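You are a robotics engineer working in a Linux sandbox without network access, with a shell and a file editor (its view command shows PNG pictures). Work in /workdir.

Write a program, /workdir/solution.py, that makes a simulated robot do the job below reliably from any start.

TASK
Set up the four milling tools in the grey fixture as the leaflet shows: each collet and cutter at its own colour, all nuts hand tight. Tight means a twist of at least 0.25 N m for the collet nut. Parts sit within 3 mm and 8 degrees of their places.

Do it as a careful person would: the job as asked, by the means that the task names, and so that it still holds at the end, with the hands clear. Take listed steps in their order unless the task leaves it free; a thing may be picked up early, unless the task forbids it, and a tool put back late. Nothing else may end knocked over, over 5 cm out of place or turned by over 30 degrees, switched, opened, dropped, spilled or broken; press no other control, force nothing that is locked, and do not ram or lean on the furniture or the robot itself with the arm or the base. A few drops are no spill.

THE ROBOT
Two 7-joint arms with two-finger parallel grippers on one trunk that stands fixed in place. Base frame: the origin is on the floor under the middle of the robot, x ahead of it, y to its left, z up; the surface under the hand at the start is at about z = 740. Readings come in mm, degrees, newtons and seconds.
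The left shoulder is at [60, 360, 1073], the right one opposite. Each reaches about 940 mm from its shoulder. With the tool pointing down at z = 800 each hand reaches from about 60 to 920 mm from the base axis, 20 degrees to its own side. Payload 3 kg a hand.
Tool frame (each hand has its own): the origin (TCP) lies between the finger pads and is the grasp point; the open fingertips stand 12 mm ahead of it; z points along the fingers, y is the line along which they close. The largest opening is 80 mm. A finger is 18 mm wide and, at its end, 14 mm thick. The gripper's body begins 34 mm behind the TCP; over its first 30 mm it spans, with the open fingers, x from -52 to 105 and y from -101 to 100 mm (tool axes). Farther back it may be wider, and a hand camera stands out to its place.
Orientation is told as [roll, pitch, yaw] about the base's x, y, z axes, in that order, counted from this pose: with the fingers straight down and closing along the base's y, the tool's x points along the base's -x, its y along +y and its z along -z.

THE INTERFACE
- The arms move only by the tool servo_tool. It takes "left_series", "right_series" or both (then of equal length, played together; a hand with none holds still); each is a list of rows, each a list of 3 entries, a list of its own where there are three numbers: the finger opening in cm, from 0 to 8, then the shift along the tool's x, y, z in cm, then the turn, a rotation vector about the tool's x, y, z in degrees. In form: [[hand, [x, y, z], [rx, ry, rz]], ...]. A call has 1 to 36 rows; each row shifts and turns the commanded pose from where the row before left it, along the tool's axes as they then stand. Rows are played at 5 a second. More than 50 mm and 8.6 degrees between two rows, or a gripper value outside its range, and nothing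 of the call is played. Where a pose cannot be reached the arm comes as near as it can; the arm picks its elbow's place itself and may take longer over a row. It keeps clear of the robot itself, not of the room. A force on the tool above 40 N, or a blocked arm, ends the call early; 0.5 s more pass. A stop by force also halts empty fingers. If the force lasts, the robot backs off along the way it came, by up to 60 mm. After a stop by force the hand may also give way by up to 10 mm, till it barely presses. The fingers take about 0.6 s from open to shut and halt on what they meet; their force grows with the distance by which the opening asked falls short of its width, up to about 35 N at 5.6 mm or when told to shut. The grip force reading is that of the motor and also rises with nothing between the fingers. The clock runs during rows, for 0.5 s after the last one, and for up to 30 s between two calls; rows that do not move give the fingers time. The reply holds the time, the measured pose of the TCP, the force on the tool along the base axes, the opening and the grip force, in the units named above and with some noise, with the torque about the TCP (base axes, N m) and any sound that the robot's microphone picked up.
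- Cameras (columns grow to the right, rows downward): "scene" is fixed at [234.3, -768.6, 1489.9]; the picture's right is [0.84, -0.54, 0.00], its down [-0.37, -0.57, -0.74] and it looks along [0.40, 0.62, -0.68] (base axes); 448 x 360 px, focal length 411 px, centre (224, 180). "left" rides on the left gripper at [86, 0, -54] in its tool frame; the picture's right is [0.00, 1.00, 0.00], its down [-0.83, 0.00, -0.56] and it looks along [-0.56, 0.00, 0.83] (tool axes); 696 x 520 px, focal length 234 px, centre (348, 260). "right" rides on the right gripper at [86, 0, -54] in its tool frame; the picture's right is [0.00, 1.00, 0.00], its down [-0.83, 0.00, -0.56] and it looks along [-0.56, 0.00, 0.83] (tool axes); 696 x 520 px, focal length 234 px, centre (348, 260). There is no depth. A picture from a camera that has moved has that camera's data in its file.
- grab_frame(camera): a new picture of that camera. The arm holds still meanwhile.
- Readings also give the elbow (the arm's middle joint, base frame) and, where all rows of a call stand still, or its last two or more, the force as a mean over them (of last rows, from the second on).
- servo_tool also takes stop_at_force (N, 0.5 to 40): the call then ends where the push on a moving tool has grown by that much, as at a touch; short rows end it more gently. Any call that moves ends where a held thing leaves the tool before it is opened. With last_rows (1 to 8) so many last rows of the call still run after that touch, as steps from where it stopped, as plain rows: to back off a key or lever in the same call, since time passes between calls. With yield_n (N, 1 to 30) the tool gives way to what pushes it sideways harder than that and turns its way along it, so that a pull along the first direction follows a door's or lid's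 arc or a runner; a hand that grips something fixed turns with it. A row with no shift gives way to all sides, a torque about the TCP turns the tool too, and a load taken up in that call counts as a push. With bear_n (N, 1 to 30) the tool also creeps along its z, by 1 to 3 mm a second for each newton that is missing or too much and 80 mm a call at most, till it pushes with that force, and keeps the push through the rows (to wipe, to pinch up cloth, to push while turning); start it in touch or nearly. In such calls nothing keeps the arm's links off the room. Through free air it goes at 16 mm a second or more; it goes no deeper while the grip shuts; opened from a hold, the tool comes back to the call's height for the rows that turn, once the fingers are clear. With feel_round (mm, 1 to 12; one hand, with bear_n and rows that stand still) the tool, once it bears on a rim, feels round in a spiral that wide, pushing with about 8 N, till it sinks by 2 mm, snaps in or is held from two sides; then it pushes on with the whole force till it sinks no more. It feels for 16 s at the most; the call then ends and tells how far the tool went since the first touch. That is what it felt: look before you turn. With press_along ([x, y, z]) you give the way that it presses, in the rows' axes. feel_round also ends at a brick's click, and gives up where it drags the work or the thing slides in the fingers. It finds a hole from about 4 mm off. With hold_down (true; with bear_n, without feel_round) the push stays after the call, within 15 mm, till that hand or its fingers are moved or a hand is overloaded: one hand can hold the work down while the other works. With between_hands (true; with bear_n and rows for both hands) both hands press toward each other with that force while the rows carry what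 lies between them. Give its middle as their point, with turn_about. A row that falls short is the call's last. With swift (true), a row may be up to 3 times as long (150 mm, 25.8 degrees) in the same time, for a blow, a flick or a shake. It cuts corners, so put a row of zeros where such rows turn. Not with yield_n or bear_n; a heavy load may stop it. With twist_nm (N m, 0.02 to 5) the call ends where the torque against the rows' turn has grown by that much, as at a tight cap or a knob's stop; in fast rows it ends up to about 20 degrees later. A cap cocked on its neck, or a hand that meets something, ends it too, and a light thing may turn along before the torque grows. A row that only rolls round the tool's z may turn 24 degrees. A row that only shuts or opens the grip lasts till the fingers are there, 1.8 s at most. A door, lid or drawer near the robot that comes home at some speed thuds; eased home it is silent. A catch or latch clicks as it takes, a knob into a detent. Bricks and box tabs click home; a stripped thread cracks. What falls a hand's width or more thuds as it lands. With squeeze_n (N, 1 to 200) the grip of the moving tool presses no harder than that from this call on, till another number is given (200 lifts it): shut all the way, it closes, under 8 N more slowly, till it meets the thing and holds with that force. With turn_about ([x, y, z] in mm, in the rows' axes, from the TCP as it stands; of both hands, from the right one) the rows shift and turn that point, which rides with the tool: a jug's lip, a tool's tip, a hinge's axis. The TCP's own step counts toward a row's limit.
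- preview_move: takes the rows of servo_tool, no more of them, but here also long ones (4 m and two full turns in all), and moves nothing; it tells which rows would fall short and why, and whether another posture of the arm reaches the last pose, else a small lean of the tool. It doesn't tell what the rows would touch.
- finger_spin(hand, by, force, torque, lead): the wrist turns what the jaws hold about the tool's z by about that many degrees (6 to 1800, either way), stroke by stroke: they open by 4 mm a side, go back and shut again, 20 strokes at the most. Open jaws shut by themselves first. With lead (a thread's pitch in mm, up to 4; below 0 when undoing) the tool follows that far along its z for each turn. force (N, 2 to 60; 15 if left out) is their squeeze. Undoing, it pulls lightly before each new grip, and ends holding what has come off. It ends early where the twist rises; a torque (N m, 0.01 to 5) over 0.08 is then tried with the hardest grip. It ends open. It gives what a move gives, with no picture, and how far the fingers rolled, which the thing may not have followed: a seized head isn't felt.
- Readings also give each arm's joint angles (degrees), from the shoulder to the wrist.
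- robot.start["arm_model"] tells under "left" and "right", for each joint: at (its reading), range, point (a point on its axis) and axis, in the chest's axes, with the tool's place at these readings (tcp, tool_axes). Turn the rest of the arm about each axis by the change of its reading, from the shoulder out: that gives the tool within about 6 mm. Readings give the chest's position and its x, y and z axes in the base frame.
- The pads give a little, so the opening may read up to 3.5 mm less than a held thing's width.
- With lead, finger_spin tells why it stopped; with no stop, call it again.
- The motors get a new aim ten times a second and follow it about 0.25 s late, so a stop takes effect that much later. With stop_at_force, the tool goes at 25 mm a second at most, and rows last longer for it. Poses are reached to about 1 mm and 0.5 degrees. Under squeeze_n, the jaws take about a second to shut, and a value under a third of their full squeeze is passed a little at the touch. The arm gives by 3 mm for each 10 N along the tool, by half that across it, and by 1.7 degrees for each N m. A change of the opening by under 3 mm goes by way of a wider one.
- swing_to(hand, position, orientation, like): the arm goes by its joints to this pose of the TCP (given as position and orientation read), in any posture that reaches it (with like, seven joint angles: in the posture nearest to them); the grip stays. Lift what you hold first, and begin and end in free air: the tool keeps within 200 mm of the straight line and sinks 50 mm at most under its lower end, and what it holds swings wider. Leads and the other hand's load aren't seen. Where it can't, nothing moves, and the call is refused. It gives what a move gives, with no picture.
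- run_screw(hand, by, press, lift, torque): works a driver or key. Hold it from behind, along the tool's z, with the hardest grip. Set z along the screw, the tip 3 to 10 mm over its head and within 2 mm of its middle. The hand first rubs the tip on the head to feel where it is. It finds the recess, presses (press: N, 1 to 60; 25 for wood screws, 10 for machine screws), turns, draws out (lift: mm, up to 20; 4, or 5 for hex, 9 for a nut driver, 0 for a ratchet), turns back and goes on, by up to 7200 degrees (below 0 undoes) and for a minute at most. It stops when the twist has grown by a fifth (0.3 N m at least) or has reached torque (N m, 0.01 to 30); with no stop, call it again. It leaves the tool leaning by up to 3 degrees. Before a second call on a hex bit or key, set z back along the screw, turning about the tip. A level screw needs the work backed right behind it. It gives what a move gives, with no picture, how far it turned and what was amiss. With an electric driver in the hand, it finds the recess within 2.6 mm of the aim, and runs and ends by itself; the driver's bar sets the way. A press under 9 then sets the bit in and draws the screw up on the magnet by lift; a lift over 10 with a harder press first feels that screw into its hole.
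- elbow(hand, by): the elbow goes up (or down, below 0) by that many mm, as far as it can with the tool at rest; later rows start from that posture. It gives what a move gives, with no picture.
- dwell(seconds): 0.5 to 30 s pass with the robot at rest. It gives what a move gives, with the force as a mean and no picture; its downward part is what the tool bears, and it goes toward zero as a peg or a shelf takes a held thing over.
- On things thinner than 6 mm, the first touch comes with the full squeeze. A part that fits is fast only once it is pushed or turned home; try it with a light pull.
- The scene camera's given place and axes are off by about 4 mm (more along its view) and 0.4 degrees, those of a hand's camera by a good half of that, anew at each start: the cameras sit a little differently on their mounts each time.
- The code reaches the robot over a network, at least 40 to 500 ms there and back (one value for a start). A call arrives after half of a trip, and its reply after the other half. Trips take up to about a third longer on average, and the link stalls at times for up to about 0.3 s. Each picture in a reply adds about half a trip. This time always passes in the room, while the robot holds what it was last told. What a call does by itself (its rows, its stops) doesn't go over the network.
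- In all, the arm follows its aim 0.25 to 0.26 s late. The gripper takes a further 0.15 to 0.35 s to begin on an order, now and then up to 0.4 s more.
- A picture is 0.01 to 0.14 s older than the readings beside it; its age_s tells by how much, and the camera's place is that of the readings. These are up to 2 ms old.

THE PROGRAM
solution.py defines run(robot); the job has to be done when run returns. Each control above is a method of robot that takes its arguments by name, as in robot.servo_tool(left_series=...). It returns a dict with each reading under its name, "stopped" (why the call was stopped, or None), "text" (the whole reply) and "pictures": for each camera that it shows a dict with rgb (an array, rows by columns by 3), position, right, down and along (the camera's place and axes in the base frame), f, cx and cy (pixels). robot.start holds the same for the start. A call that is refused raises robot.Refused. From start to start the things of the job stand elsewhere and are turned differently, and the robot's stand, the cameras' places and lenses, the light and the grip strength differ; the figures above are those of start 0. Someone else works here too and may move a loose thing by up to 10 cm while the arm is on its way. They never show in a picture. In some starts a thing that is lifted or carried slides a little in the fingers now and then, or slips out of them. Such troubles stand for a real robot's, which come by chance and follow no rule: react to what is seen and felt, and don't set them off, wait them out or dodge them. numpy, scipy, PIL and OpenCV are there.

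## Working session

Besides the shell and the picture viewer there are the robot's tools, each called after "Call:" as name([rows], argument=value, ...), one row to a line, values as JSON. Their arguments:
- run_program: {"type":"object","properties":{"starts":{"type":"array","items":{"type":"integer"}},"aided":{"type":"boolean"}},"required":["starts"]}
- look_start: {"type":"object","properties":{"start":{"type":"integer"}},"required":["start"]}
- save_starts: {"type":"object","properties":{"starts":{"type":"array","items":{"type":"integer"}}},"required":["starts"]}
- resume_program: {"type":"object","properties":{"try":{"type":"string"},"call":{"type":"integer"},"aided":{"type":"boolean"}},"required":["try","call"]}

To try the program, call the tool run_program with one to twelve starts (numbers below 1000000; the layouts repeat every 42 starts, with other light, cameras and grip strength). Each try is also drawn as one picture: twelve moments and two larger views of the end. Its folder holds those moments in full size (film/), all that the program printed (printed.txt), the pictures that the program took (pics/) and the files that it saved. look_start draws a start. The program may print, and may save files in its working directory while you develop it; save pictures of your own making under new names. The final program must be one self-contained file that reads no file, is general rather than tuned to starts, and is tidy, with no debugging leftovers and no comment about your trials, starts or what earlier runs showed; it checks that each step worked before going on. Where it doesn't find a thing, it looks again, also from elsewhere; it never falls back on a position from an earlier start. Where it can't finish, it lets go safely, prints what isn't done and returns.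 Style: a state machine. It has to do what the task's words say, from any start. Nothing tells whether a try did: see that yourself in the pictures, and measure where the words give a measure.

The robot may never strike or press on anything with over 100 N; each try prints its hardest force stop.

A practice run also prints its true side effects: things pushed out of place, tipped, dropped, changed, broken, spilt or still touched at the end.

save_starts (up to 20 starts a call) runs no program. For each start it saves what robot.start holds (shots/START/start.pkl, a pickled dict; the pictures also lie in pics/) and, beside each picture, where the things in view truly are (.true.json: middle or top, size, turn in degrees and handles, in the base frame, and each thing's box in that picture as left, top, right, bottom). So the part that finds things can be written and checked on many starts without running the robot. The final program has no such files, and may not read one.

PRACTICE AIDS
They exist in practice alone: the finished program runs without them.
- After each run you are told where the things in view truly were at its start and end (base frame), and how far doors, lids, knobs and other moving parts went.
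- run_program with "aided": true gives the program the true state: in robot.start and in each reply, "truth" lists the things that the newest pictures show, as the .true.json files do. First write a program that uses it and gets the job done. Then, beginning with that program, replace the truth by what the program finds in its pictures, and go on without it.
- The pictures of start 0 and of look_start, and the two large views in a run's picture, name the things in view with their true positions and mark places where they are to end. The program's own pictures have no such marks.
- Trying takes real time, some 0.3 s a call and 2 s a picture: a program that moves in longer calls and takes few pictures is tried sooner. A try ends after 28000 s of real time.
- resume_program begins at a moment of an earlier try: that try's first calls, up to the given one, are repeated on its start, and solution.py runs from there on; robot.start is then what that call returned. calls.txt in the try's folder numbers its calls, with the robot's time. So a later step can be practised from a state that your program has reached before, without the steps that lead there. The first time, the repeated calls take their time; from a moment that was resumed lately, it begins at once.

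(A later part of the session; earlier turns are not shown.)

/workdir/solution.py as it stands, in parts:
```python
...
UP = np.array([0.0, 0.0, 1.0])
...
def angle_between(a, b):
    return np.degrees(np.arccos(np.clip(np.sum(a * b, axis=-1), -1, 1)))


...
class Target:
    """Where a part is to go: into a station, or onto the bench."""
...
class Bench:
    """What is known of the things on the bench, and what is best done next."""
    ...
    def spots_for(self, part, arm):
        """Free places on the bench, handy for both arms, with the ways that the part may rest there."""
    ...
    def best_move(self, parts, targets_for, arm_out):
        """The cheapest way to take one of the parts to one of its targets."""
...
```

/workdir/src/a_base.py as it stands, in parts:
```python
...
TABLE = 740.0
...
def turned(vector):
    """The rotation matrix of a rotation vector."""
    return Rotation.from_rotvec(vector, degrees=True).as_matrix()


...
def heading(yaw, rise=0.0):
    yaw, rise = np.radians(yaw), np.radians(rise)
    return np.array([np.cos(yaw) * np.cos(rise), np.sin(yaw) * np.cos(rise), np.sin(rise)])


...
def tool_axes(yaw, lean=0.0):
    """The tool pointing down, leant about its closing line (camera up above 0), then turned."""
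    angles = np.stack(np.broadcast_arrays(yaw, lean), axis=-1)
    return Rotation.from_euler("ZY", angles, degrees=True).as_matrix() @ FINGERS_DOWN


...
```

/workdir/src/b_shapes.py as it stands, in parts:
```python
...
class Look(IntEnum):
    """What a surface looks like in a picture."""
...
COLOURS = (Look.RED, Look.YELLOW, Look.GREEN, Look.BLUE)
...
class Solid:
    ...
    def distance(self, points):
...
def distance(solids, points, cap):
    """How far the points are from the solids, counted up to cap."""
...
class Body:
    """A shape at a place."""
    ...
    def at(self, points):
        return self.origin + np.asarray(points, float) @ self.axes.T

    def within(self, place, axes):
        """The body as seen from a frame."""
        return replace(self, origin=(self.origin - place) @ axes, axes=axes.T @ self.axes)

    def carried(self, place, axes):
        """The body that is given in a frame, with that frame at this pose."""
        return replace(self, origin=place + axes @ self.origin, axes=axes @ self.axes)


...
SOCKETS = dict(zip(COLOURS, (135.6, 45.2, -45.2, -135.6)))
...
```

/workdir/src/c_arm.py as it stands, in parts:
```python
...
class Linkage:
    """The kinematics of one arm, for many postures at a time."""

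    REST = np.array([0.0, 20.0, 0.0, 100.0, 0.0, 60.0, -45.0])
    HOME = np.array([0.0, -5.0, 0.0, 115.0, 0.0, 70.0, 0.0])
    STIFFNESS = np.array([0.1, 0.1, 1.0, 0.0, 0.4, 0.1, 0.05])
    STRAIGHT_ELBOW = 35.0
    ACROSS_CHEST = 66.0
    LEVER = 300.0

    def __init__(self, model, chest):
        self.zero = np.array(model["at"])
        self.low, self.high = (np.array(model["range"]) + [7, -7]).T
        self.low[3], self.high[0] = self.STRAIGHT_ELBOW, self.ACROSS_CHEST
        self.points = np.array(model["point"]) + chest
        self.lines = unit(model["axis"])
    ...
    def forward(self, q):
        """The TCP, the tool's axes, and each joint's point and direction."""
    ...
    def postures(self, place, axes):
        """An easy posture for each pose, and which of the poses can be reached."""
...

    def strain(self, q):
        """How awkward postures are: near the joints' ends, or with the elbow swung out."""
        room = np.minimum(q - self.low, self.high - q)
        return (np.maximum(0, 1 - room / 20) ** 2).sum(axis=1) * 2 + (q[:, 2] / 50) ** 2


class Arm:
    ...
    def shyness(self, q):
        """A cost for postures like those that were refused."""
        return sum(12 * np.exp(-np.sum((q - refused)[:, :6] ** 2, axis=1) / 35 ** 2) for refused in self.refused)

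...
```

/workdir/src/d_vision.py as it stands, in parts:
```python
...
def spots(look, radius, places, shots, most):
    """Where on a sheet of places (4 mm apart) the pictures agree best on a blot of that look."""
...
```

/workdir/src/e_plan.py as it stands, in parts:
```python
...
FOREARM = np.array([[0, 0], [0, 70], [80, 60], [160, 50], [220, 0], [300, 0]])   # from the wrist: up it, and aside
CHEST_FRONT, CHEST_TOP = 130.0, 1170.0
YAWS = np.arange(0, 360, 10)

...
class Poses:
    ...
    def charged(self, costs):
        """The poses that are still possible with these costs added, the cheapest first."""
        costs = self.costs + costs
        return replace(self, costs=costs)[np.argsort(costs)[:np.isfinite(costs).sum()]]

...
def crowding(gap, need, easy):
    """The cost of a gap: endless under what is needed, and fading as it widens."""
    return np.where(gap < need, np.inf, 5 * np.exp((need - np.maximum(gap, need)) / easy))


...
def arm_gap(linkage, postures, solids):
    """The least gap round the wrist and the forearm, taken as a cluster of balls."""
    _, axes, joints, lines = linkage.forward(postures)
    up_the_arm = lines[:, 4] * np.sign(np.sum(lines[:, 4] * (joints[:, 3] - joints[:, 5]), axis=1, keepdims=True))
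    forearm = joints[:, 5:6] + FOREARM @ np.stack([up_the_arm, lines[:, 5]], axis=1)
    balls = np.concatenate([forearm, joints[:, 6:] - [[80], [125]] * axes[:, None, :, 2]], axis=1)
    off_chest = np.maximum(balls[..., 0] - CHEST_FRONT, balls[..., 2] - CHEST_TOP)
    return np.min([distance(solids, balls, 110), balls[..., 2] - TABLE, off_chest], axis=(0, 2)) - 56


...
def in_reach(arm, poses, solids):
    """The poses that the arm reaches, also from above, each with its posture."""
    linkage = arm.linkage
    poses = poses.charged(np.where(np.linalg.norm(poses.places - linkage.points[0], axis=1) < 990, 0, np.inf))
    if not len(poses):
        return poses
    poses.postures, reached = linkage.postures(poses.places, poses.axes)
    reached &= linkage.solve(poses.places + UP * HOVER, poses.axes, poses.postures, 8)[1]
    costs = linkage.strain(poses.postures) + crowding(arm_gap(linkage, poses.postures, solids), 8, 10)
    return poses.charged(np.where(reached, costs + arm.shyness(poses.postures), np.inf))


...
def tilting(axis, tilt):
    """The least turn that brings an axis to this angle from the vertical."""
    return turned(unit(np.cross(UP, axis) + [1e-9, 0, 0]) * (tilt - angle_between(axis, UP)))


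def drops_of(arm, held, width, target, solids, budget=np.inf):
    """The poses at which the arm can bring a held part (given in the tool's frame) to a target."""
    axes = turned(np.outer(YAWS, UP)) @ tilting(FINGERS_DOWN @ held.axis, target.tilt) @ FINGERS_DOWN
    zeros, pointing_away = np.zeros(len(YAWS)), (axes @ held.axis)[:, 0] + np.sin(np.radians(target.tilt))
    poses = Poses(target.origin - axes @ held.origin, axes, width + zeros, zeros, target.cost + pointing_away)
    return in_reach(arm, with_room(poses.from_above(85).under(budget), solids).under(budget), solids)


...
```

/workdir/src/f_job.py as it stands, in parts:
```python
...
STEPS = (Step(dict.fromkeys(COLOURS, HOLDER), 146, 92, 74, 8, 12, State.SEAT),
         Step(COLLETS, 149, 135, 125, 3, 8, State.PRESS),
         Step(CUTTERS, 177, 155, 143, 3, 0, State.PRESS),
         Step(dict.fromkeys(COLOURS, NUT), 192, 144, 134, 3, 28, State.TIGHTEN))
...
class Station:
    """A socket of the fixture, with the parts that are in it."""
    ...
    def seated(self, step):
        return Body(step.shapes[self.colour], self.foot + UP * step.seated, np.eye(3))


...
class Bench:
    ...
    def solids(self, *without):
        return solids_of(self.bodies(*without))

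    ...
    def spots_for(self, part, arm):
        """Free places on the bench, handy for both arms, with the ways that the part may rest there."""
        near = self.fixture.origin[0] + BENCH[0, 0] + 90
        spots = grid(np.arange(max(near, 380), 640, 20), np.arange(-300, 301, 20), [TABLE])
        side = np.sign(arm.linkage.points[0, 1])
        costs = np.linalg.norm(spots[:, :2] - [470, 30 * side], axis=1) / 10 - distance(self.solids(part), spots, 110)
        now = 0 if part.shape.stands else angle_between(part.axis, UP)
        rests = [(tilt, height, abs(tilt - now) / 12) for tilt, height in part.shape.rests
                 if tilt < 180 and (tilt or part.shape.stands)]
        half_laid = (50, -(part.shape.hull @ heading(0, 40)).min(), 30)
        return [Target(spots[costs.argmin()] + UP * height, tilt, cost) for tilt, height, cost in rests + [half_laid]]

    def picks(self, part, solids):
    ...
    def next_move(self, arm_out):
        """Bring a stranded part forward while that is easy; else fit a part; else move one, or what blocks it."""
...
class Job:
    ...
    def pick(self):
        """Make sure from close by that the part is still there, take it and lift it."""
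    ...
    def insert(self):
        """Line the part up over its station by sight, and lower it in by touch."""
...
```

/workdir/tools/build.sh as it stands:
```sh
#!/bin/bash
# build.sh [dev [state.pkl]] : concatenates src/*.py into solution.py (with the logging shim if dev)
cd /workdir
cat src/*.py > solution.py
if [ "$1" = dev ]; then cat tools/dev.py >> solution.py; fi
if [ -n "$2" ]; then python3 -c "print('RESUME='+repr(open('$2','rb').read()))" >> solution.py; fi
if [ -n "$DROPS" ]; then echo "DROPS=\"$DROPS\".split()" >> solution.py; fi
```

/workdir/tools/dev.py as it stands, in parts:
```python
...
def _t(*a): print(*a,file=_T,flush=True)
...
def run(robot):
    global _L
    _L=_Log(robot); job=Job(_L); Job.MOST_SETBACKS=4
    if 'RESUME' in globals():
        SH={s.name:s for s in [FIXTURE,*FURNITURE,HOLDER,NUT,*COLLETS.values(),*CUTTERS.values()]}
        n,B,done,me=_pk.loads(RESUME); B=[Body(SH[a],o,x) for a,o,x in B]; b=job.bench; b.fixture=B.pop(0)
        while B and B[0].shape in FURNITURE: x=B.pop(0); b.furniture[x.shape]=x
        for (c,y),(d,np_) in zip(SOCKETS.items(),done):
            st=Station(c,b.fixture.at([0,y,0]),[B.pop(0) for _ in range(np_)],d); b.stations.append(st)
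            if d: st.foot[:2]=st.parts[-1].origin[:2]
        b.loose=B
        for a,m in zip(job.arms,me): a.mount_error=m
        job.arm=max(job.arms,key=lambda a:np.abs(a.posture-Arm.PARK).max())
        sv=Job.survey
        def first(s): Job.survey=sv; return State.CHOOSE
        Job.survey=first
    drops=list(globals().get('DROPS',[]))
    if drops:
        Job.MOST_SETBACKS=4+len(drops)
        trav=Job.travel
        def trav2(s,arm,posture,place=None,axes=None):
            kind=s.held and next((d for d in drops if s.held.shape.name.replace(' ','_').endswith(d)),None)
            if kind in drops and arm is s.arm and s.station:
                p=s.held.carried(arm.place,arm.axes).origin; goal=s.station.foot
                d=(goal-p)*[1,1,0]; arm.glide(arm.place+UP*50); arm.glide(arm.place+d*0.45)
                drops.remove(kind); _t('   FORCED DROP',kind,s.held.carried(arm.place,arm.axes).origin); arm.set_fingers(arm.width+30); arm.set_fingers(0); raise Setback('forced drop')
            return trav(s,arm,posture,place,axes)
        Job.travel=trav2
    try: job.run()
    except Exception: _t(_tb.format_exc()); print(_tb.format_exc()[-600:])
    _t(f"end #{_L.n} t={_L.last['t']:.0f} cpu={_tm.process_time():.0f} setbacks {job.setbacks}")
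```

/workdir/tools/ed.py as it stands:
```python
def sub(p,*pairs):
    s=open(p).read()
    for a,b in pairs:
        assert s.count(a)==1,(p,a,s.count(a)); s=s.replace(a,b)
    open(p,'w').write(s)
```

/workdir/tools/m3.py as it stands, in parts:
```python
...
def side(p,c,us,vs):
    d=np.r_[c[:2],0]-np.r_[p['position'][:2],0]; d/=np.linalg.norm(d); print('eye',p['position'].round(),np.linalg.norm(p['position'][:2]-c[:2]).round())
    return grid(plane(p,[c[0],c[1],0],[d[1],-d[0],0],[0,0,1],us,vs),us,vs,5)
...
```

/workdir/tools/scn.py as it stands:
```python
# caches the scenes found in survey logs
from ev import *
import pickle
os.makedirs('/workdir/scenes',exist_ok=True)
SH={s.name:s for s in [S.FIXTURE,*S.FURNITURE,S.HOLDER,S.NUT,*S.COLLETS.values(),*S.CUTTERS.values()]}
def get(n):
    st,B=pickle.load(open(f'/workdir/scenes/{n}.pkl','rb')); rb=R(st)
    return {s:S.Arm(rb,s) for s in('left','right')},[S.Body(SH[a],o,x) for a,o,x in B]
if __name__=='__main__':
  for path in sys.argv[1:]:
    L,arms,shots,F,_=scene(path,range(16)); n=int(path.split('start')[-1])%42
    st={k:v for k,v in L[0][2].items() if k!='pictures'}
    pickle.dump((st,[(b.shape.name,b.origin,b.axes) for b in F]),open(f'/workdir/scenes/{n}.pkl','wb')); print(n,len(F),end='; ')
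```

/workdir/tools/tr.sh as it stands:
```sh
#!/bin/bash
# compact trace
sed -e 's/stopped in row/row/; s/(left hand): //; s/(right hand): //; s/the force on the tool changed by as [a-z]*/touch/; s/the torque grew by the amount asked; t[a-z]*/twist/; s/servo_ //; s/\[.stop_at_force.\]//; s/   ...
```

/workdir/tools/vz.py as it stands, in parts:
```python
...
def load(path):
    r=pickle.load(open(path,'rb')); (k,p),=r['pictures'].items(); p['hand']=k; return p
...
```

Call:
run_program(starts=[24], aided=true)

```text
start 24: the program ran to its end; ended at 11 s after 11 calls; force stops 0; side effects: none; picture: runs/023_start24/film.png
truly, at the start (base frame, mm): tool holder middle [408.0, 214.0, 763.0], turned 125.0 degrees; red collet middle [711.0, -464.0, 763.0], turned 161.0 degrees; ball nose cutter middle [635.0, -502.0, 779.0], turned 161.0 degrees; tool holder middle [833.0, 9.0, 761.0], turned 92.0 degrees; yellow collet middle [365.0, -279.0, 757.0], turned 28.0 degrees; taper cutter middle [749.0, -540.0, 781.0], turned 161.0 degrees; tool holder middle [738.0, -26.0, 762.0], turned -122.0 degrees; green collet middle [835.0, -309.0, 757.0], turned -178.0 degrees; end cutter middle [578.0, -482.0, 781.0], turned 161.0 degrees; tool holder middle [539.0, -13.0, 765.0], turned -38.0 degrees; blue collet middle [724.0, -356.0, 757.0], turned 98.0 degrees; roughing cutter middle [692.0, -521.0, 780.0], turned 161.0 degrees; collet nut middle [813.0, 131.0, 752.0], turned 155.0 degrees; collet nut middle [700.0, -209.0, 752.0], turned -55.0 degrees; collet nut middle [808.0, -178.0, 752.0], turned 106.0 degrees; collet nut middle [740.0, -280.0, 752.0], turned -82.0 degrees
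truly, at the end (base frame, mm): tool holder middle [408.0, 214.0, 763.0], turned 125.0 degrees; red collet middle [711.0, -464.0, 763.0], turned 161.0 degrees; ball nose cutter middle [635.0, -502.0, 779.0], turned 161.0 degrees; tool holder middle [833.0, 9.0, 761.0], turned 92.0 degrees; yellow collet middle [365.0, -279.0, 757.0], turned 28.0 degrees; taper cutter middle [749.0, -540.0, 781.0], turned 161.0 degrees; tool holder middle [738.0, -26.0, 762.0], turned -122.0 degrees; green collet middle [835.0, -309.0, 757.0], turned -178.0 degrees; end cutter middle [578.0, -482.0, 781.0], turned 161.0 degrees; tool holder middle [539.0, -13.0, 765.0], turned -38.0 degrees; blue collet middle [724.0, -356.0, 757.0], turned 98.0 degrees; roughing cutter middle [692.0, -521.0, 780.0], turned 161.0 degrees; collet nut middle [813.0, 131.0, 752.0], turned 155.0 degrees; collet nut middle [700.0, -209.0, 752.0], turned -55.0 degrees; collet nut middle [808.0, -178.0, 752.0], turned 106.0 degrees; collet nut middle [740.0, -280.0, 752.0], turned -82.0 degrees
[385, 248, 787] right hand would fall short: row 1 (row 1: the arm would meet the other arm; short by 188.0 mm and 1.0 degrees; another posture of the arm reaches the last pose)
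[410, 248, 787] every row is in reach
[440, 248, 787] every row is in reach
[385, 200, 787] every row is in reach
[385, 150, 787] every row is in reach
[385, 248, 787] every row is in reach
[385, 248, 787] right hand would fall short: row 1 (row 1: the arm would meet the other arm; short by 188.0 mm and 1.0 degrees; another posture of the arm reaches the last pose)
```

```bash
cd /workdir; cat > /tmp/a.py <<'E'
import sys,pickle,numpy as np,glob
exec(''.join(open(f).read() for f in sorted(glob.glob('src/*.py'))))
np.set_printoptions(precision=0,suppress=True,linewidth=190)
f=open('runs/022_start24/log.pkl','rb'); st=pickle.load(f)[2]
L=Linkage(st['arm_model']['right'],np.array(st['chest position'])); L.high[0]=80
def show(q):
    _, axes, joints, lines = L.forward(q)
    up=lines[:, 4] * np.sign(np.sum(lines[:, 4] * (joints[:, 3] - joints[:, 5]), axis=1, keepdims=True))
    forearm = joints[:, 5:6] + FOREARM @ np.stack([up, lines[:, 5]], axis=1)
    balls = np.concatenate([forearm, joints[:, 6:] - [[80], [125]] * axes[:, None, :, 2]], axis=1)
    print(q[0],np.linalg.norm(balls[0,:,:2]-[60,360],axis=1),balls[0,:,2])
show(np.array([[43,61,56,60,-71,112,-38.]])); show(np.array([[74,56,-6,65,-27,85,-46.]])); print('ok'); show(np.array([[71,50,-4,74,-23,74,-47.]]))
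for p in ([410,248,787],[385,200,787]): show(L.postures(np.array([p],float),tool_axes([125],[40]))[0])
E
python3 /tmp/a.py
```

```text
[ 43.  61.  56.  60. -71. 112. -38.] [246. 189. 240. 304. 376. 440. 257. 240.] [1171. 1144. 1162. 1180. 1211. 1225. 1106. 1140.]
[ 74.  56.  -6.  65. -27.  85. -46.] [240. 181. 203. 241. 297. 343. 263. 246.] [1056. 1023. 1069. 1114. 1168. 1209.  996. 1030.]
ok
[ 71.  50.  -4.  74. -23.  74. -47.] [265. 203. 227. 264. 322. 364. 276. 261.] [1067. 1041. 1090. 1138. 1190. 1235. 1015. 1054.]
[ 72.  66.  -6.  57. -27.  82. -47.] [260. 200. 215. 247. 300. 340. 284. 267.] [ 984.  952. 1000. 1049. 1105. 1149.  925.  959.]
[ 72.  54.  -5.  80. -30.  73. -41.] [263. 211. 236. 270. 317. 353. 267. 246.] [ 988.  959. 1019. 1078. 1140. 1196.  925.  959.]
```

```bash
cd /workdir; python3 - <<'E'
import sys; sys.path.insert(0,'tools')
from ed import sub
sub('src/c_arm.py',("ACROSS_CHEST = 66.0","ACROSS_CHEST = 72.0"),
("    def strain(self, q):","""    def off_other_shoulder(self, q):
        \"\"\"How far postures keep the wrist from the other arm's shoulder, seen from above.\"\"\"
        return np.linalg.norm(self.forward(q)[2][:, 5, :2] - self.points[0, :2] * [1, -1], axis=1)

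    def strain(self, q):"""))
sub('src/e_plan.py',
("""    off_chest = np.maximum(balls[..., 0] - CHEST_FRONT, balls[..., 2] - CHEST_TOP)
    return np.min([distance(solids, balls, 110), balls[..., 2] - TABLE, off_chest], axis=(0, 2)) - 56
""","""    return np.minimum(distance(solids, balls, 110), balls[..., 2] - TABLE).min(axis=1) - 56
"""),
("CHEST_FRONT, CHEST_TOP = 130.0, 1170.0\n",""),
("    return poses.charged(np.where(reached, costs + arm.shyness(poses.postures), np.inf))\n",
"""    costs += crowding(linkage.off_other_shoulder(poses.postures), 270, 12) + arm.shyness(poses.postures)
    return poses.charged(np.where(reached, costs, np.inf))
"""))
E
tools/build.sh; cd tools; (python3 dry.py 1 12 15 > /tmp/d1.txt 2>&1 &  python3 dry.py 24 35 41 > /tmp/d2.txt 2>&1; wait); cat /tmp/d1.txt /tmp/d2.txt; cd ..; cat src/b_shapes.py | sed -n '215,309p'
```

```text
1 121s l4 r6 r9 [holder@421,248 w32 r1] r3 | r1 r1 r1 r8/22 | r0 r0 r0 r0 | r2 r2/20 l3 l6/30 |
12 77s l3 r7 [holder@828,244 w16 l5] l3 [holder@586,150 w16 l7] l3 | r2 r1 r2 r3/20 | r0 r0 r0 r0 | r2 r2/20 l2 r4/20 |
15 98s r4 [holder@820,317 w32 l5] l3 [holder@830,178 w28 l4] l4 [holder@550,170 w16 l5] l3 | l1 r3 r2/20 [collet@667,-267 w34 r18] l7/34 | r1 r0 r0 r0 | r2 l2 r4 r7 |
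24 103s l4 l4 r6 [holder@408,215 w28 r2] r3 | r1 r1 r1 r2/20 | r0 r0 r0 r0 | r2 r2/20 l3 r4/20 |
35 73s l7 r8 [holder@838,14 w16 r5] r3 [holder@726,-115 w16 r7] r3 | r1 r1 r1 r1 | r0 r0 r0 r0 | r2 r2/20 r4/30 r3/30 |
41 115s r4 r6 [holder@561,96 w32 r2] r3 [holder@466,121 w28 r2] r3 | r1 r1 r2 r4/30 | r0 r0 r0 r0 | r2 l3 l4 r6/20 |
    mark = ((-46, SOCKETS[Look.YELLOW], PLATE_TOP), Look.YELLOW, 20)
    return Shape("fixture", solids, np.vstack(skin), np.vstack(edges), mark)


def wooden_shape(name, x, y, height):
    def border(margin):
        return rectangle((-x - margin, x + margin), (-y - margin, y + margin), height, 25)

    skin = [patch(border(-4), Look.WOOD), patch(border(-18), Look.WOOD), patch(border(8), Look.NOT_WOOD)]
    return Shape(name, [Solid.box((-x, -y, 0), (x, y, height), Look.WOOD)], np.vstack(skin),
                 rectangle((-x, x), (-y, y), height, 8), ((0, 0, height), Look.WOOD, 50))


def leaflet_shape():
    face = turned([0, 20, 0])
    solids = [Solid.box((0, -212, 0), (90, 212, 284)).moved(np.zeros(3), face)]
    skin = [patch(grid([0], np.linspace(-200, 200, 15), [12, 110, 125]) @ face.T, Look.PAPER),
            patch(grid([-12, -30], np.linspace(-200, 200, 15), [0]), Look.BENCH),
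            patch(grid([0, 15, 30], [-240, -225, 225, 240], [0]), Look.BENCH)]
    edges = [line((0, -210, 0), (0, 210, 0), 10)] + [line((0, y, 0), face @ (0, y, 150), 8) for y in (-210, 210)]
    return Shape("leaflet", solids, np.vstack(skin), np.vstack(edges), ((55, 0, 15), Look.PAPER, 60))


def collet_shape(colour, bore):
    faces = [(-17, bore, None), (-17, 9, Look.STEEL), (9.5, 11.9, None), (17, 12, colour), (17, bore + 1.3, colour)]
    return Lathe.of(f"{colour.name.lower()} collet", faces, mark=((0, 0, 14), colour, 10),
                    rests=((0, 17), (84, 11), (180, 17)), stands=True, grips=((18, 24, 6, 0), (0, 22, 3.5, 1)),
                    pinches=((0, 34, 5), (0, 34, 9)))


def cutter_shape(colour, shank, head):
    """The head is the profile of the cutting end."""
    faces = [(-35, 0, None), (-35, shank - 0.6, None), (-34.2, shank, None), (5, shank, None), (10.3, shank, colour),
             (11.5, shank, None), *[(z, r, Look.GOLD if r > 5 else None) for z, r in head], (head[-1][0], 0, None)]
    width = 2 * max(r for _, r in head)
    return Lathe.of(f"{colour.name.lower()} cutter", faces, mark=((0, 0, 20), Look.GOLD, 6),
                    rests=((0, 35), (87, width / 2 - 0.8)), grips=((20, width, 3.5, 0),))


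FIXTURE = fixture_shape()
CARRIER, BLOCK = wooden_shape("carrier", 90, 90, 70), wooden_shape("block", 120, 55, 20)
CARRIER_HOLES = grid([-47.5, 47.5], [-47.5, 47.5], [64])    # where a holder's origin is when it stands in one
FURNITURE = (CARRIER, BLOCK, leaflet_shape())
HOLDER = Lathe.of(
    "tool holder",
    [(-58, 0, None), (-58, 3.3, None), (-55.5, 5.4, None), (-50.2, 5.2, Look.BLACK), (-46.6, 3.5, None),
     (-42.2, 8.7, None), (6.2, 15.8, Look.STEEL), (6.2, 24.6, Look.BLACK), (21.8, 24.6, Look.BLACK),
     (21.8, 15.9, Look.BLACK), (43.3, 15.9, Look.STEEL), (58, 15.1, Look.STEEL), (58, 12.3, Look.STEEL)],
    mark=((0, 0, 13), Look.BLACK, 16), rests=((90, 23), (74, 21), (0, 58), (180, 58)),
    grips=((41, 32, 12, 0), (50, 31, 12, 4), (14, 49, 3.5, 1), (-8, 28, 7, 1), (-20, 25, 12, 4)),
    pinches=((14, 16, 30),))
NUT = Lathe.of(
    "collet nut",
    [(-12.5, 16, None), (-12.5, 20.8, Look.BLACK), (10, 20.7, Look.BLACK), (12.5, 18.3, None), (12.5, 8.9, Look.STEEL)],
    mark=((0, 0, 12), Look.STEEL, 20), rests=((0, 12.5), (90, 21), (180, 12.5)),
    stands=True, grips=((11, 42, 9, 0), (0, 42, 6, 1)))
SHANKS = dict(zip(COLOURS, (3, 4, 5, 6)))
HEADS = dict(zip(COLOURS, ([(13.5, 4.4), (22, 6), (26.6, 5.6), (31, 2.6)], [(14.3, 6.7), (20.5, 7), (36, 1.9)],
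                           [(13.5, 5.7), (35, 5.7)], [(14.3, 7.8), (33, 7.4)])))
COLLETS = {colour: collet_shape(colour, SHANKS[colour]) for colour in COLOURS}
CUTTERS = {colour: cutter_shape(colour, SHANKS[colour], HEADS[colour]) for colour in COLOURS}


# ---------------------------------------------------------------- the hand

def loft(near, far, spacing):
    """Points on a tapered block, given its two end faces as (x from, x to, y from, y to, z)."""
    near, far = np.array(near, float), np.array(far, float)
    levels = np.linspace(0, 1, int(np.ceil(abs(far[4] - near[4]) / spacing)) + 1)
    points = []
    for share in levels:
        x0, x1, y0, y1, z = near + (far - near) * share
        face = grid(*[np.linspace(a, b, int(np.ceil((b - a) / spacing)) + 1) for a, b in ((x0, x1), (y0, y1))], [z])
        border = np.isin(face[:, 0], (x0, x1)) | np.isin(face[:, 1], (y0, y1))
        points.append(face[border | (share == 0)])
    return np.vstack(points)


FINGER = (loft((-9, 9, 0, 14, 12), (-9, 9, 0, 16, -8), 7), loft((-9, 9, 3, 16, -8), (-10.5, 10.5, 8, 26, -36), 10))


def fingers(opening, pieces=FINGER):
    """Points on both fingers in the tool's frame, for one opening or many."""
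    finger = np.vstack(pieces) + np.multiply.outer(opening, [[0, 0.5, 0]])
    return np.concatenate([finger, finger * [1, -1, 1]], axis=-2)


HAND = np.vstack([loft((-16, 16, -101, 101, -35), (-32, 32, -101, 101, -98), 16),
                  loft((-52, -29, -16, 16, -40), (-52, -29, -16, 16, -88), 16),
                  loft((71, 106, -15, 15, -47), (71, 106, -15, 15, -85), 12),
                  loft((40, 72, -8, 8, -72), (25, 57, -8, 8, -92), 16),
                  grid([0], [0], [-105, -130, -160]).repeat(16, axis=0) + np.tile(46 * circle(16), (3, 1)),
                  loft((-35, 35, -90, -45, -108), (-35, 35, -90, -45, -150), 25)])
```

```bash
cd /workdir; python3 - <<'E'
import sys; sys.path.insert(0,'tools')
from ed import sub
sub('tools/dev.py',("    try: job.run()\n","""    flips=list(globals().get('FLIPS',[]))
    if flips:
        nm=Bench.next_move
        def nm2(b,out):
            while flips:
                parts=[p for p in b.loose if p.shape.name.replace(' ','_').endswith(flips[0])]
                p=max(parts,key=lambda p:round(angle_between(p.axis,UP)/30)*1000-np.linalg.norm(p.origin[:2]-[500,0])); t=angle_between(p.axis,UP)
                if t>135: _t('   FLIPPED',flips.pop(0)); continue
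                tilt,h=p.shape.rests[1 if t<45 else 2]
                m=b.best_move([p],lambda part,arm:[Target(np.r_[b.spots_for(part,arm)[0].origin[:2],TABLE+h],tilt)],out)
                if m: return m
                _t('   CANNOT FLIP',flips.pop(0))
            return nm(b,out)
        Bench.next_move=nm2
    try: job.run()
"""),("Job.MOST_SETBACKS=4\n","Job.MOST_SETBACKS=8\n"),("Job.MOST_SETBACKS=4+len","Job.MOST_SETBACKS=8+len"))
E
echo 'if [ -n "$FLIPS" ]; then echo "FLIPS=\"$FLIPS\".split()" >> solution.py; fi' >> tools/build.sh; FLIPS="nut green_collet" tools/build.sh dev; tail -3 solution.py
```

```text
    except Exception: _t(_tb.format_exc()); print(_tb.format_exc()[-600:])
    _t(f"end #{_L.n} t={_L.last['t']:.0f} cpu={_tm.process_time():.0f} setbacks {job.setbacks}")
FLIPS="nut green_collet".split()
```

Call:
run_program(starts=[77], aided=true)

```text
start 77: the program ran to its end; ended at 1739 s after 893 calls; force stops 0; side effects: none; picture: runs/024_start77/film.png
truly, at the start (base frame, mm): tool holder middle [838.0, 14.0, 763.0], turned -67.0 degrees; red collet middle [706.0, -645.0, 763.0], turned 176.0 degrees; ball nose cutter middle [642.0, -701.0, 779.0], turned 176.0 degrees; tool holder middle [533.0, -274.0, 763.0], turned -135.0 degrees; yellow collet middle [394.0, -514.0, 757.0], turned -50.0 degrees; taper cutter middle [762.0, -708.0, 781.0], turned 176.0 degrees; tool holder middle [726.0, -115.0, 763.0], turned 28.0 degrees; green collet middle [706.0, -565.0, 757.0], turned 144.0 degrees; end cutter middle [582.0, -697.0, 781.0], turned 176.0 degrees; tool holder middle [715.0, 189.0, 763.0], turned 133.0 degrees; blue collet middle [527.0, -530.0, 757.0], turned -19.0 degrees; roughing cutter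 middle [702.0, -705.0, 780.0], turned 176.0 degrees; collet nut middle [817.0, -269.0, 752.0], turned 36.0 degrees; collet nut middle [697.0, -258.0, 752.0], turned 137.0 degrees; collet nut middle [727.0, -435.0, 752.0], turned 47.0 degrees; collet nut middle [700.0, -357.0, 752.0], turned -140.0 degrees
truly, at the end (base frame, mm): tool holder middle [630.0, -456.0, 814.0], turned 88.0 degrees; ball nose cutter middle [630.0, -186.0, 881.0], turned -115.0 degrees; tool holder middle [630.0, -366.0, 814.0], turned 88.0 degrees; yellow collet middle [630.0, -276.0, 865.0], turned -62.0 degrees; taper cutter middle [630.0, -276.0, 883.0], turned 156.0 degrees; tool holder middle [630.0, -275.0, 814.0], turned -92.0 degrees; end cutter middle [630.0, -366.0, 883.0], turned -135.0 degrees; tool holder middle [630.0, -186.0, 814.0], turned 88.0 degrees; blue collet middle [630.0, -456.0, 865.0], turned -3.0 degrees; roughing cutter middle [630.0, -456.0, 882.0], turned -143.0 degrees; collet nut middle [630.0, -366.0, 874.0], turned 19.0 degrees; collet nut middle [630.0, -186.0, 874.0], turned 126.0 degrees; collet nut middle [630.0, -275.0, 874.0], turned -9.0 degrees; collet nut middle [630.0, -456.0, 874.0], turned 172.0 degrees; riser pin middle [638.0, 703.0, 780.0], turned 180.0 degrees; sprue pin middle [702.0, 703.0, 789.0], turned 180.0 degrees
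Setback in pick: the tool holder has slipped out of the hand
Setback in put_down: the left arm was stopped: stopped (left hand): the held thing left the tool; the commanded pose is now the measured one
Setback in pick: the tool holder has slipped out of the hand
```

```bash
cd /workdir; ls runs | tail -3; tools/tr.sh runs/024_start77 | grep -v -e 'twist_nm' -e ' check$' -e 'touch z' -e ' seat$' -e 'see #.* holder g=0.[456].* tilt 0.[0-3]/0' | cut -c1-135 | head -90
```

```text
022_start24
023_start24
024_start77
#0 t=0 survey
 found 3 16 least 0.57 [array([ 2.4, 4.5, -0.3, 0. , 0.3, -0.2]), array([-0.1, 2. , 2.2, -0. , 0. , -0.1])]
 CANNOT FLIP nut
 CANNOT FLIP green_collet
#53 t=66 pick holder [ 533.8 -274.4 763. ] right cost 6.2 w32 lean 30 GREEN
 see #60 holder g=0.67 moved [ 0.3 -0.2 -0. ] 0.1 err [ 1.1 -0.6 -0. ] tilt 90.2/90
#67 t=119 insert
 see #73 holder g=0.65 (kept 0.39 slid 0.65) moved [-5.8 3.7 0.4] 7.4 err [ 0.9 -0.7 -0.1] tilt 7.5/8
 proud 7.8 err [-0.1 0. -7. ] tilt 0.0/0
 proud 0.3 err [0.9 0. 0. ] tilt 0.0/0
#97 t=183 pick holder [714.2 189.5 763.3] left cost 6.7 w32 lean 40 RED
 see #103 holder g=0.69 moved [-0.5 -0.2 0.2] 0.2 err [-1.3 0.3 0.5] tilt 90.2/90
#108 t=206 insert
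 see #114 holder g=0.67 (kept 0.67 slid 0.67) moved [-1.1 -0.9 -1.4] 0.9 err [0.2 0.2 1.1] tilt 1.1/2
 proud 7.7 err [-0.2 0.8 -7. ] tilt 0.0/0
 proud 0.2 err [ 0.8 -0.2 0. ] tilt 0.0/0
#138 t=281 pick holder [838.7 15. 762.6] right cost 6.2 w16 lean 20 aside
 see #144 holder g=0.72 moved [ 0.3 -1.3 0.1] 0.8 err [ 1.1 -0.3 -0.3] tilt 90.8/90
 SETBACK the holder has slipped out of the hand
#150 t=307 recover
#152 t=310 survey
 found 3 14 least 0.57 [array([ 2.4, 4.5, -0.3, 0. , 0.3, -0.2]), array([-0.1, 2. , 2.2, -0. , 0. , -0.1])]
#204 t=378 pick holder [ 726.4 -115.2 762.7] left cost 7.4 w16 lean 10 aside
 see #207 holder g=0.66 moved [-0.7 0.2 0.1] 0.1 err [-0.3 -0. -0.1] tilt 90.1/90
#212 t=420 put_down
 #214 swing_ [] stopped the held thing left the tool; the commanded pose z 910.2 F [-0.3, -0.7, 0.6] w 0.0 
 SETBACK the left arm was stopped: stopped the held thing left the tool; the commanded pose is now the measured one
#214 t=422 recover
#216 t=425 survey
 found 3 14 least 0.57 [array([ 2.4, 4.5, -0.3, 0. , 0.3, -0.2]), array([-0.1, 2. , 2.2, -0. , 0. , -0.1])]
#269 t=493 pick holder [ 739.1 -193.2 761.5] right cost 3.9 w32 lean 16 YELLOW
 see #273 holder g=0.72 moved [0.4 0.2 0. ] 0.3 err [ 1.5 -0. -0.5] tilt 73.3/73
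#278 t=537 insert
 see #282 holder g=0.65 (kept 0.65 slid 0.65) moved [ 1.8 -0.5 -0.8] 0.4 err [ 1.8 -1. -0.1] tilt 0.4/0
 proud 7.7 err [ 1.8 -0.6 -7. ] tilt 0.0/0
 proud 0.2 err [ 0.8 -0.6 0. ] tilt 0.0/0
#304 t=606 pick holder [830.3 14.4 760.6] left cost 10.2 w16 lean 18 aside
 see #310 holder g=0.70 moved [-1.6 -0.8 -0.2] 0.5 err [-1.3 -0.4 -0.6] tilt 75.1/74
#316 t=627 put_down
 rests [436.5 23.5 763.6] 0.7 err [-0.5 1.5 0.6] tilt 90.1/90
#334 t=655 pick holder [436.5 23.5 763.6] left cost 1.4 w32 lean 10 aside
 see #338 holder g=0.71 moved [-0.1 0.6 -0.2] 0.2 err [-0.5 2.1 0.5] tilt 89.9/90
#343 t=677 put_down
 rests [440.5 22.7 760.9] 0.72 err [-0.5 0.7 -0.1] tilt 74.3/74
#360 t=700 pick holder [440.5 22.7 760.9] right cost 2.8 w32 lean 34 BLUE
 see #367 holder g=0.65 moved [ 1.7 -1.4 -0.1] 0.2 err [ 1.2 -0.7 -0.2] tilt 74.5/74
 SETBACK the holder has slipped out of the hand
#372 t=728 recover
#374 t=731 survey
 found 3 13 least 0.57 [array([ 2.4, 4.5, -0.3, 0. , 0.3, -0.2]), array([-0.1, 2. , 2.2, -0. , 0. , -0.1])]
#426 t=799 pick holder [432. 12.1 760.9] right cost 5.7 w32 lean 17 BLUE
 see #433 holder g=0.64 moved [ 0.8 -0.2 -0.1] 0.5 err [ 0.8 -0.2 -0.2] tilt 73.9/74
#439 t=851 insert
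 see #445 holder g=0.66 (kept 0.66 slid 0.66) moved [-0.7 1.9 0.8] 2.8 err [ 0.8 -0.8 -0.4] tilt 3.1/3
 proud 7.7 err [ 0.9 -2.4 -7. ] tilt 0.0/0
 proud -0.0 err [ 0.9 -1.4 0. ] tilt 0.0/0
#466 t=908 pick blue collet [ 527.7 -530.2 756.9] right cost 0.6 w24 lean 0 BLUE
 see #469 blue collet g=0.59 moved [-0.2 0.3 0.1] 0.2 err [0.5 0.2 0.1] tilt 0.2/0
#477 t=928 insert
 see #481 blue collet g=0.42 (kept 0.42 slid 0.45) moved [0.6 0.1 0.1] 1.6 err [ 0.6 0.3 -0.3] tilt 1.8/1
 proud 0.2 err [-0.1 -0.4 0. ] tilt 0.0/0
#492 t=952 pick green collet [ 706.5 -565.3 757. ] right cost 0.7 w24 lean 0 GREEN
 see #495 green collet g=0.58 moved [ 0. 0.2 -0.1] 0.2 err [ 0.5 -0.1 -0.1] tilt 0.2/0
#500 t=967 insert
 see #504 green collet g=0.57 (kept 0.57 slid 0.57) moved [ 1.1 -0.2 0.4] 1.7 err [ 0.9 -0.6 -0.2] tilt 1.8/0
 proud 0.3 err [ 0.9 -1. 0. ] tilt 0.0/0
#512 t=989 pick yellow collet [ 394.4 -514.5 757. ] right cost 1.0 w24 lean 10 YELLOW
 see #515 yellow collet g=0.58 moved [ 0.4 -0.1 -0. ] 0.0 err [ 0.8 -0.6 -0. ] tilt 0.0/0
#520 t=1003 insert
 see #524 yellow collet g=0.55 (kept 0.55 slid 0.55) moved [-0.5 0.7 -0.2] 1.0 err [ 0.8 -0.3 -0.4] tilt 0.7/0
 proud -0.0 err [ 0.8 -0.6 0. ] tilt 0.0/0
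#532 t=1027 pick red collet [ 706.3 -644.9 763.1] right cost 1.2 w24 lean 10 RED
 see #535 red collet g=0.59 moved [ 0.4 0.2 -0. ] 0.1 err [0.7 0.4 0.1] tilt 0.0/0
#540 t=1040 insert
 see #544 red collet g=0.55 (kept 0.55 slid 0.58) moved [ 1.5 -1. -2.3] 2.1 err [ 0.6 0.2 -0.8] tilt 2.0/2
 proud -0.0 err [ 0.8 -1.2 0. ] tilt 0.0/0
#554 t=1064 pick green cutter [ 582.9 -697.1 781.1] right cost 0.5 w11.4 lean 0 GREEN
 see #558 green cutter g=0.63 moved [-0. 0. 0.1] 0.1 err [ 0.9 -0.1 0.2] tilt 0.1/0
#563 t=1082 insert
 see #567 green cutter g=0.69 (kept 0.69 slid 0.70) moved [-0.4 -0.8 -0.5] 0.4 err [ 0.2 -1. -0.8] tilt 0.5/0
 proud 0.2 err [ 0.9 -1. 0. ] tilt 0.0/0
#578 t=1107 pick blue cutter [ 702.3 -705. 781.1] right cost 0.5 w15.6 lean 0 BLUE
 see #581 blue cutter g=0.60 moved [0.1 0.3 0.1] 0.1 err [0.4 0.2 0.2] tilt 0.0/0
#586 t=1124 insert
 see #590 blue cutter g=0.65 (kept 0.65 slid 0.65) moved [-1. -0.2 -1.1] 0.4 err [-0. 0.1 -1.2] tilt 0.5/0
 proud 0.3 err [-0.1 -0.4 0. ] tilt 0.0/0
#598 t=1147 pick red cutter [ 642.3 -700.6 781.1] right cost 0.5 w12 lean 0 RED
 see #601 red cutter g=0.63 moved [ 0.5 -0.3 0.1] 0.2 err [0.8 0.1 0.3] tilt 0.2/0
#606 t=1162 insert
 see #610 red cutter g=0.62 (kept 0.62 slid 0.61) moved [ 1.9 -1.1 -2.3] 2.5 err [ 1.9 -0. 1.2] tilt 2.2/2
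```

View /workdir/runs/024_start77/film.png

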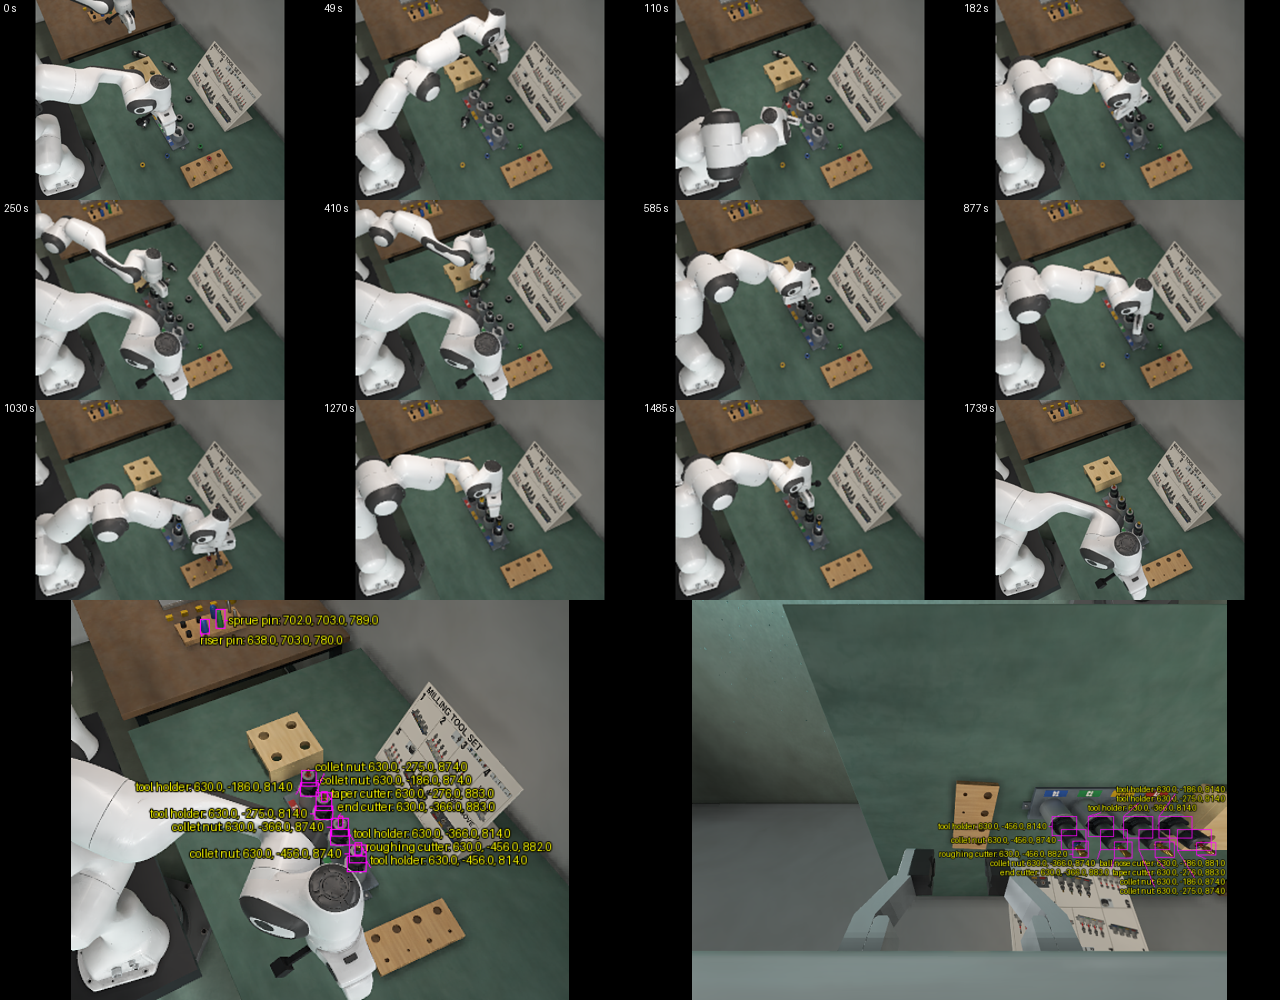

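```bash
cd /workdir; python3 - <<'E'
import sys; sys.path.insert(0,'tools')
from ed import sub
sub('src/f_job.py',("""        half_laid = (50, -(part.shape.hull @ heading(0, 40)).min(), 30)
        return [Target(spots[costs.argmin()] + UP * height, tilt, cost) for tilt, height, cost in rests + [half_laid]]
""","""        rests += [(tilt, -(part.shape.hull @ heading(0, 90 - tilt)).min(), 30) for tilt in (50, 110)]    # to topple
        return [Target(spots[costs.argmin()] + UP * height, tilt, cost) for tilt, height, cost in rests]
"""))
E
tools/build.sh; sed -n '190,216p' src/b_shapes.py; cat > tools/odd.py <<'E'
# planner coverage for dropped parts
from scn import *
def trial(n,stage,colour,tilt,height,xy,yaw):
    arms,F=get(n); A=list(arms.values()); B=S.Bench(A); B.fixture=F[0]; B.furniture={b.shape:b for b in F[1:4]}
    B.stations=[S.Station(c,F[0].at([0,y,0])) for c,y in S.SOCKETS.items()]
    for st in B.stations:
        k=stage+(st.colour is not colour); st.parts=[st.seated(s) for s in S.STEPS[:k]]; st.done=k
    st=[s for s in B.stations if s.colour is colour][0]; shape=S.STEPS[stage].shapes[colour]
    p=S.Body(shape,st.foot+np.r_[xy,height],S.turned([0,0,yaw])@S.turned([0,tilt,0]))
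    B.loose=[p]; o=[]; B.stranded=lambda:[]
    for _ in range(5):
        m=B.next_move(A[1])
        if not m: return o+['STUCK']
        o.append(f"{m.arm.side[0]}{m.cost:.0f}>{'in' if m.target.station else m.target.tilt}")
        if m.target.station: return o
        held=m.part.within(m.pick.places,m.pick.axes); d=S.drops_of(m.arm,held,m.pick.widths,m.target,B.solids())[0]
        q=held.carried(d.places,d.axes); t=m.target.tilt
        if t in(50,110):
            t,h=shape.rests[0] if (t==50 and shape is S.NUT) else [r for r in shape.rests if 0<r[0]<180][0]
            q=S.Body(shape,np.r_[q.origin[:2],740+h],S.tilting(q.axis,t)@q.axes)
        B.loose=[q]
    return o+['LOOP']
if __name__=='__main__':
    rng=np.random.default_rng(int(sys.argv[1]))
    for stage in map(int,sys.argv[2]):
        shape=S.STEPS[stage].shapes[S.Look.GREEN]
        for tilt,h in shape.rests:
            if stage in(0,2) and tilt in (0,180): continue
            for dx in (-150,-85,70,110,200):
                print(shape.name,tilt,dx,[' '.join(trial(int(rng.choice([1,12,24,35])),stage,S.COLOURS[rng.integers(4)],tilt,h,[dx,rng.uniform(-45,45)],rng.uniform(0,360))) for _ in range(3 if 0<tilt<180 else 1)],flush=True)
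E
cd tools; (timeout 560 python3 odd.py 0 12 > /tmp/d1.txt 2>&1 & timeout 560 python3 odd.py 1 30 > /tmp/d2.txt 2>&1; wait); cat /tmp/d1.txt /tmp/d2.txt
```

```text
def solids_of(bodies):
    return [solid for body in bodies for solid in body.solids]


# ---------------------------------------------------------------- the things of the job

SOCKETS = dict(zip(COLOURS, (135.6, 45.2, -45.2, -135.6)))
PLATE_TOP, SOCKET_TOP, KEY_TOP = 11.6, 79.5, 88.0
HOLE_FLOOR = 6.0
BENCH = np.array([[-385, 480], [-660, 660]])   # its extent about the fixture, which is bolted to it


def fixture_shape():
    solids = [Solid.box((-60, -190, 0), (44, 190, PLATE_TOP), Look.GREY), Solid.box((-20, -209, 0), (4, 209, 9))]
    skin, edges = [], [rectangle((-60, 44), (-190, 190), PLATE_TOP, 8)]
    for colour, y in SOCKETS.items():
        top = np.array([0, y, SOCKET_TOP])
        solids += [Solid.rod(PLATE_TOP, SOCKET_TOP, (30.4, 30.4), y),
                   Solid.box(top + [-8, -30.5, 0], (8, y + 30.5, KEY_TOP)),
                   Solid.box((-57, y - 31, PLATE_TOP), (-35, y + 31, PLATE_TOP + 0.1), colour)]
        skin += [patch(grid([-51, -41], y + np.array([-25, -18, 18, 25]), [PLATE_TOP]), colour),
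                 patch(top + 24 * circle(4), Look.STEEL)]
        rims = np.vstack([rim(top, 30.4, 48), rim(top, 17.3, 32)])
        edges += [rims[np.abs(rims[:, 0]) > 12], rectangle((-56, -36), (y - 30, y + 30), PLATE_TOP)]
    mark = ((-46, SOCKETS[Look.YELLOW], PLATE_TOP), Look.YELLOW, 20)
    return Shape("fixture", solids, np.vstack(skin), np.vstack(edges), mark)
green collet 0 -150 ['r1>in']
green collet 0 -85 ['r1>in']
green collet 0 70 ['r2>in']
green collet 0 110 ['r1>in']
green collet 0 200 ['r1>in']
green collet 84 -150 ['l7>in', 'r9>in', 'l6>in']
green collet 84 -85 ['r12>84 l7>in', 'r7>in', 'STUCK']
green collet 84 70 ['r22>84 l7>in', 'r13>in', 'STUCK']
green collet 84 110 ['r12>84 l6>in', 'r11>84 l7>in', 'STUCK']
green collet 84 200 ['l12>84 r5>in', 'r9>84 r5>in', 'r11>84 r5>in']
green collet 180 -150 ['r39>110 l7>in']
green collet 180 -85 ['r39>110 l7>in']
green collet 180 70 ['r40>110 r5>in']
green collet 180 110 ['r41>110 l6>in']
green collet 180 200 ['l44>110 r5>in']
green cutter 87 -150 ['r6>87 r6>in', 'r7>in', 'r10>in']
green cutter 87 -85 ['STUCK', 'STUCK', 'STUCK']
green cutter 87 70 ['r8>in', 'STUCK', 'STUCK']
green cutter 87 110 ['STUCK', 'r11>87 r7>in', 'l9>87 r7>in']
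green cutter 87 200 ['l10>87 l8>in', 'STUCK', 'l11>87 l8>in']
collet nut 0 -150 ['r2>in']
collet nut 0 -85 ['r3>in']
collet nut 0 70 ['r4>in']
collet nut 0 110 ['l3>in']
collet nut 0 200 ['r2>in']
collet nut 90 -150 ['r6>in', 'r3>in', 'r8>90 r6>in']
collet nut 90 -85 ['l6>in', 'r11>90 r4>in', 'l11>in']
collet nut 90 70 ['r4>in', 'l16>90 r6>in', 'STUCK']
collet nut 90 110 ['r6>in', 'STUCK', 'l10>90 l4>in']
collet nut 90 200 ['STUCK', 'l13>90 r6>in', 'r8>90 r3>in']
collet nut 180 -150 ['STUCK']
collet nut 180 -85 ['STUCK']
collet nut 180 70 ['STUCK']
collet nut 180 110 ['STUCK']
collet nut 180 200 ['STUCK']
tool holder 90 -150 ['r9>in', 'r3>in', 'l6>in']
tool holder 90 -85 ['r8>in', 'r10>in', 'r3>in']
tool holder 90 70 ['r6>90 l5>in', 'r5>90 r3>in', 'r6>90 r3>in']
tool holder 90 110 ['r3>in', 'r5>90 l5>in', 'r4>90 r3>in']
tool holder 90 200 ['l6>90 r3>in', 'r2>90 r3>in', 'r3>90 r3>in']
tool holder 74 -150 ['r2>in', 'r2>in', 'r2>in']
tool holder 74 -85 ['r3>in', 'r13>in', 'r6>74 r3>in']
tool holder 74 70 ['r2>in', 'r10>in', 'r7>90 r3>in']
tool holder 74 110 ['r2>in', 'r7>in', 'r2>in']
tool holder 74 200 ['l6>in', 'r2>74 r2>in', 'r6>in']
```

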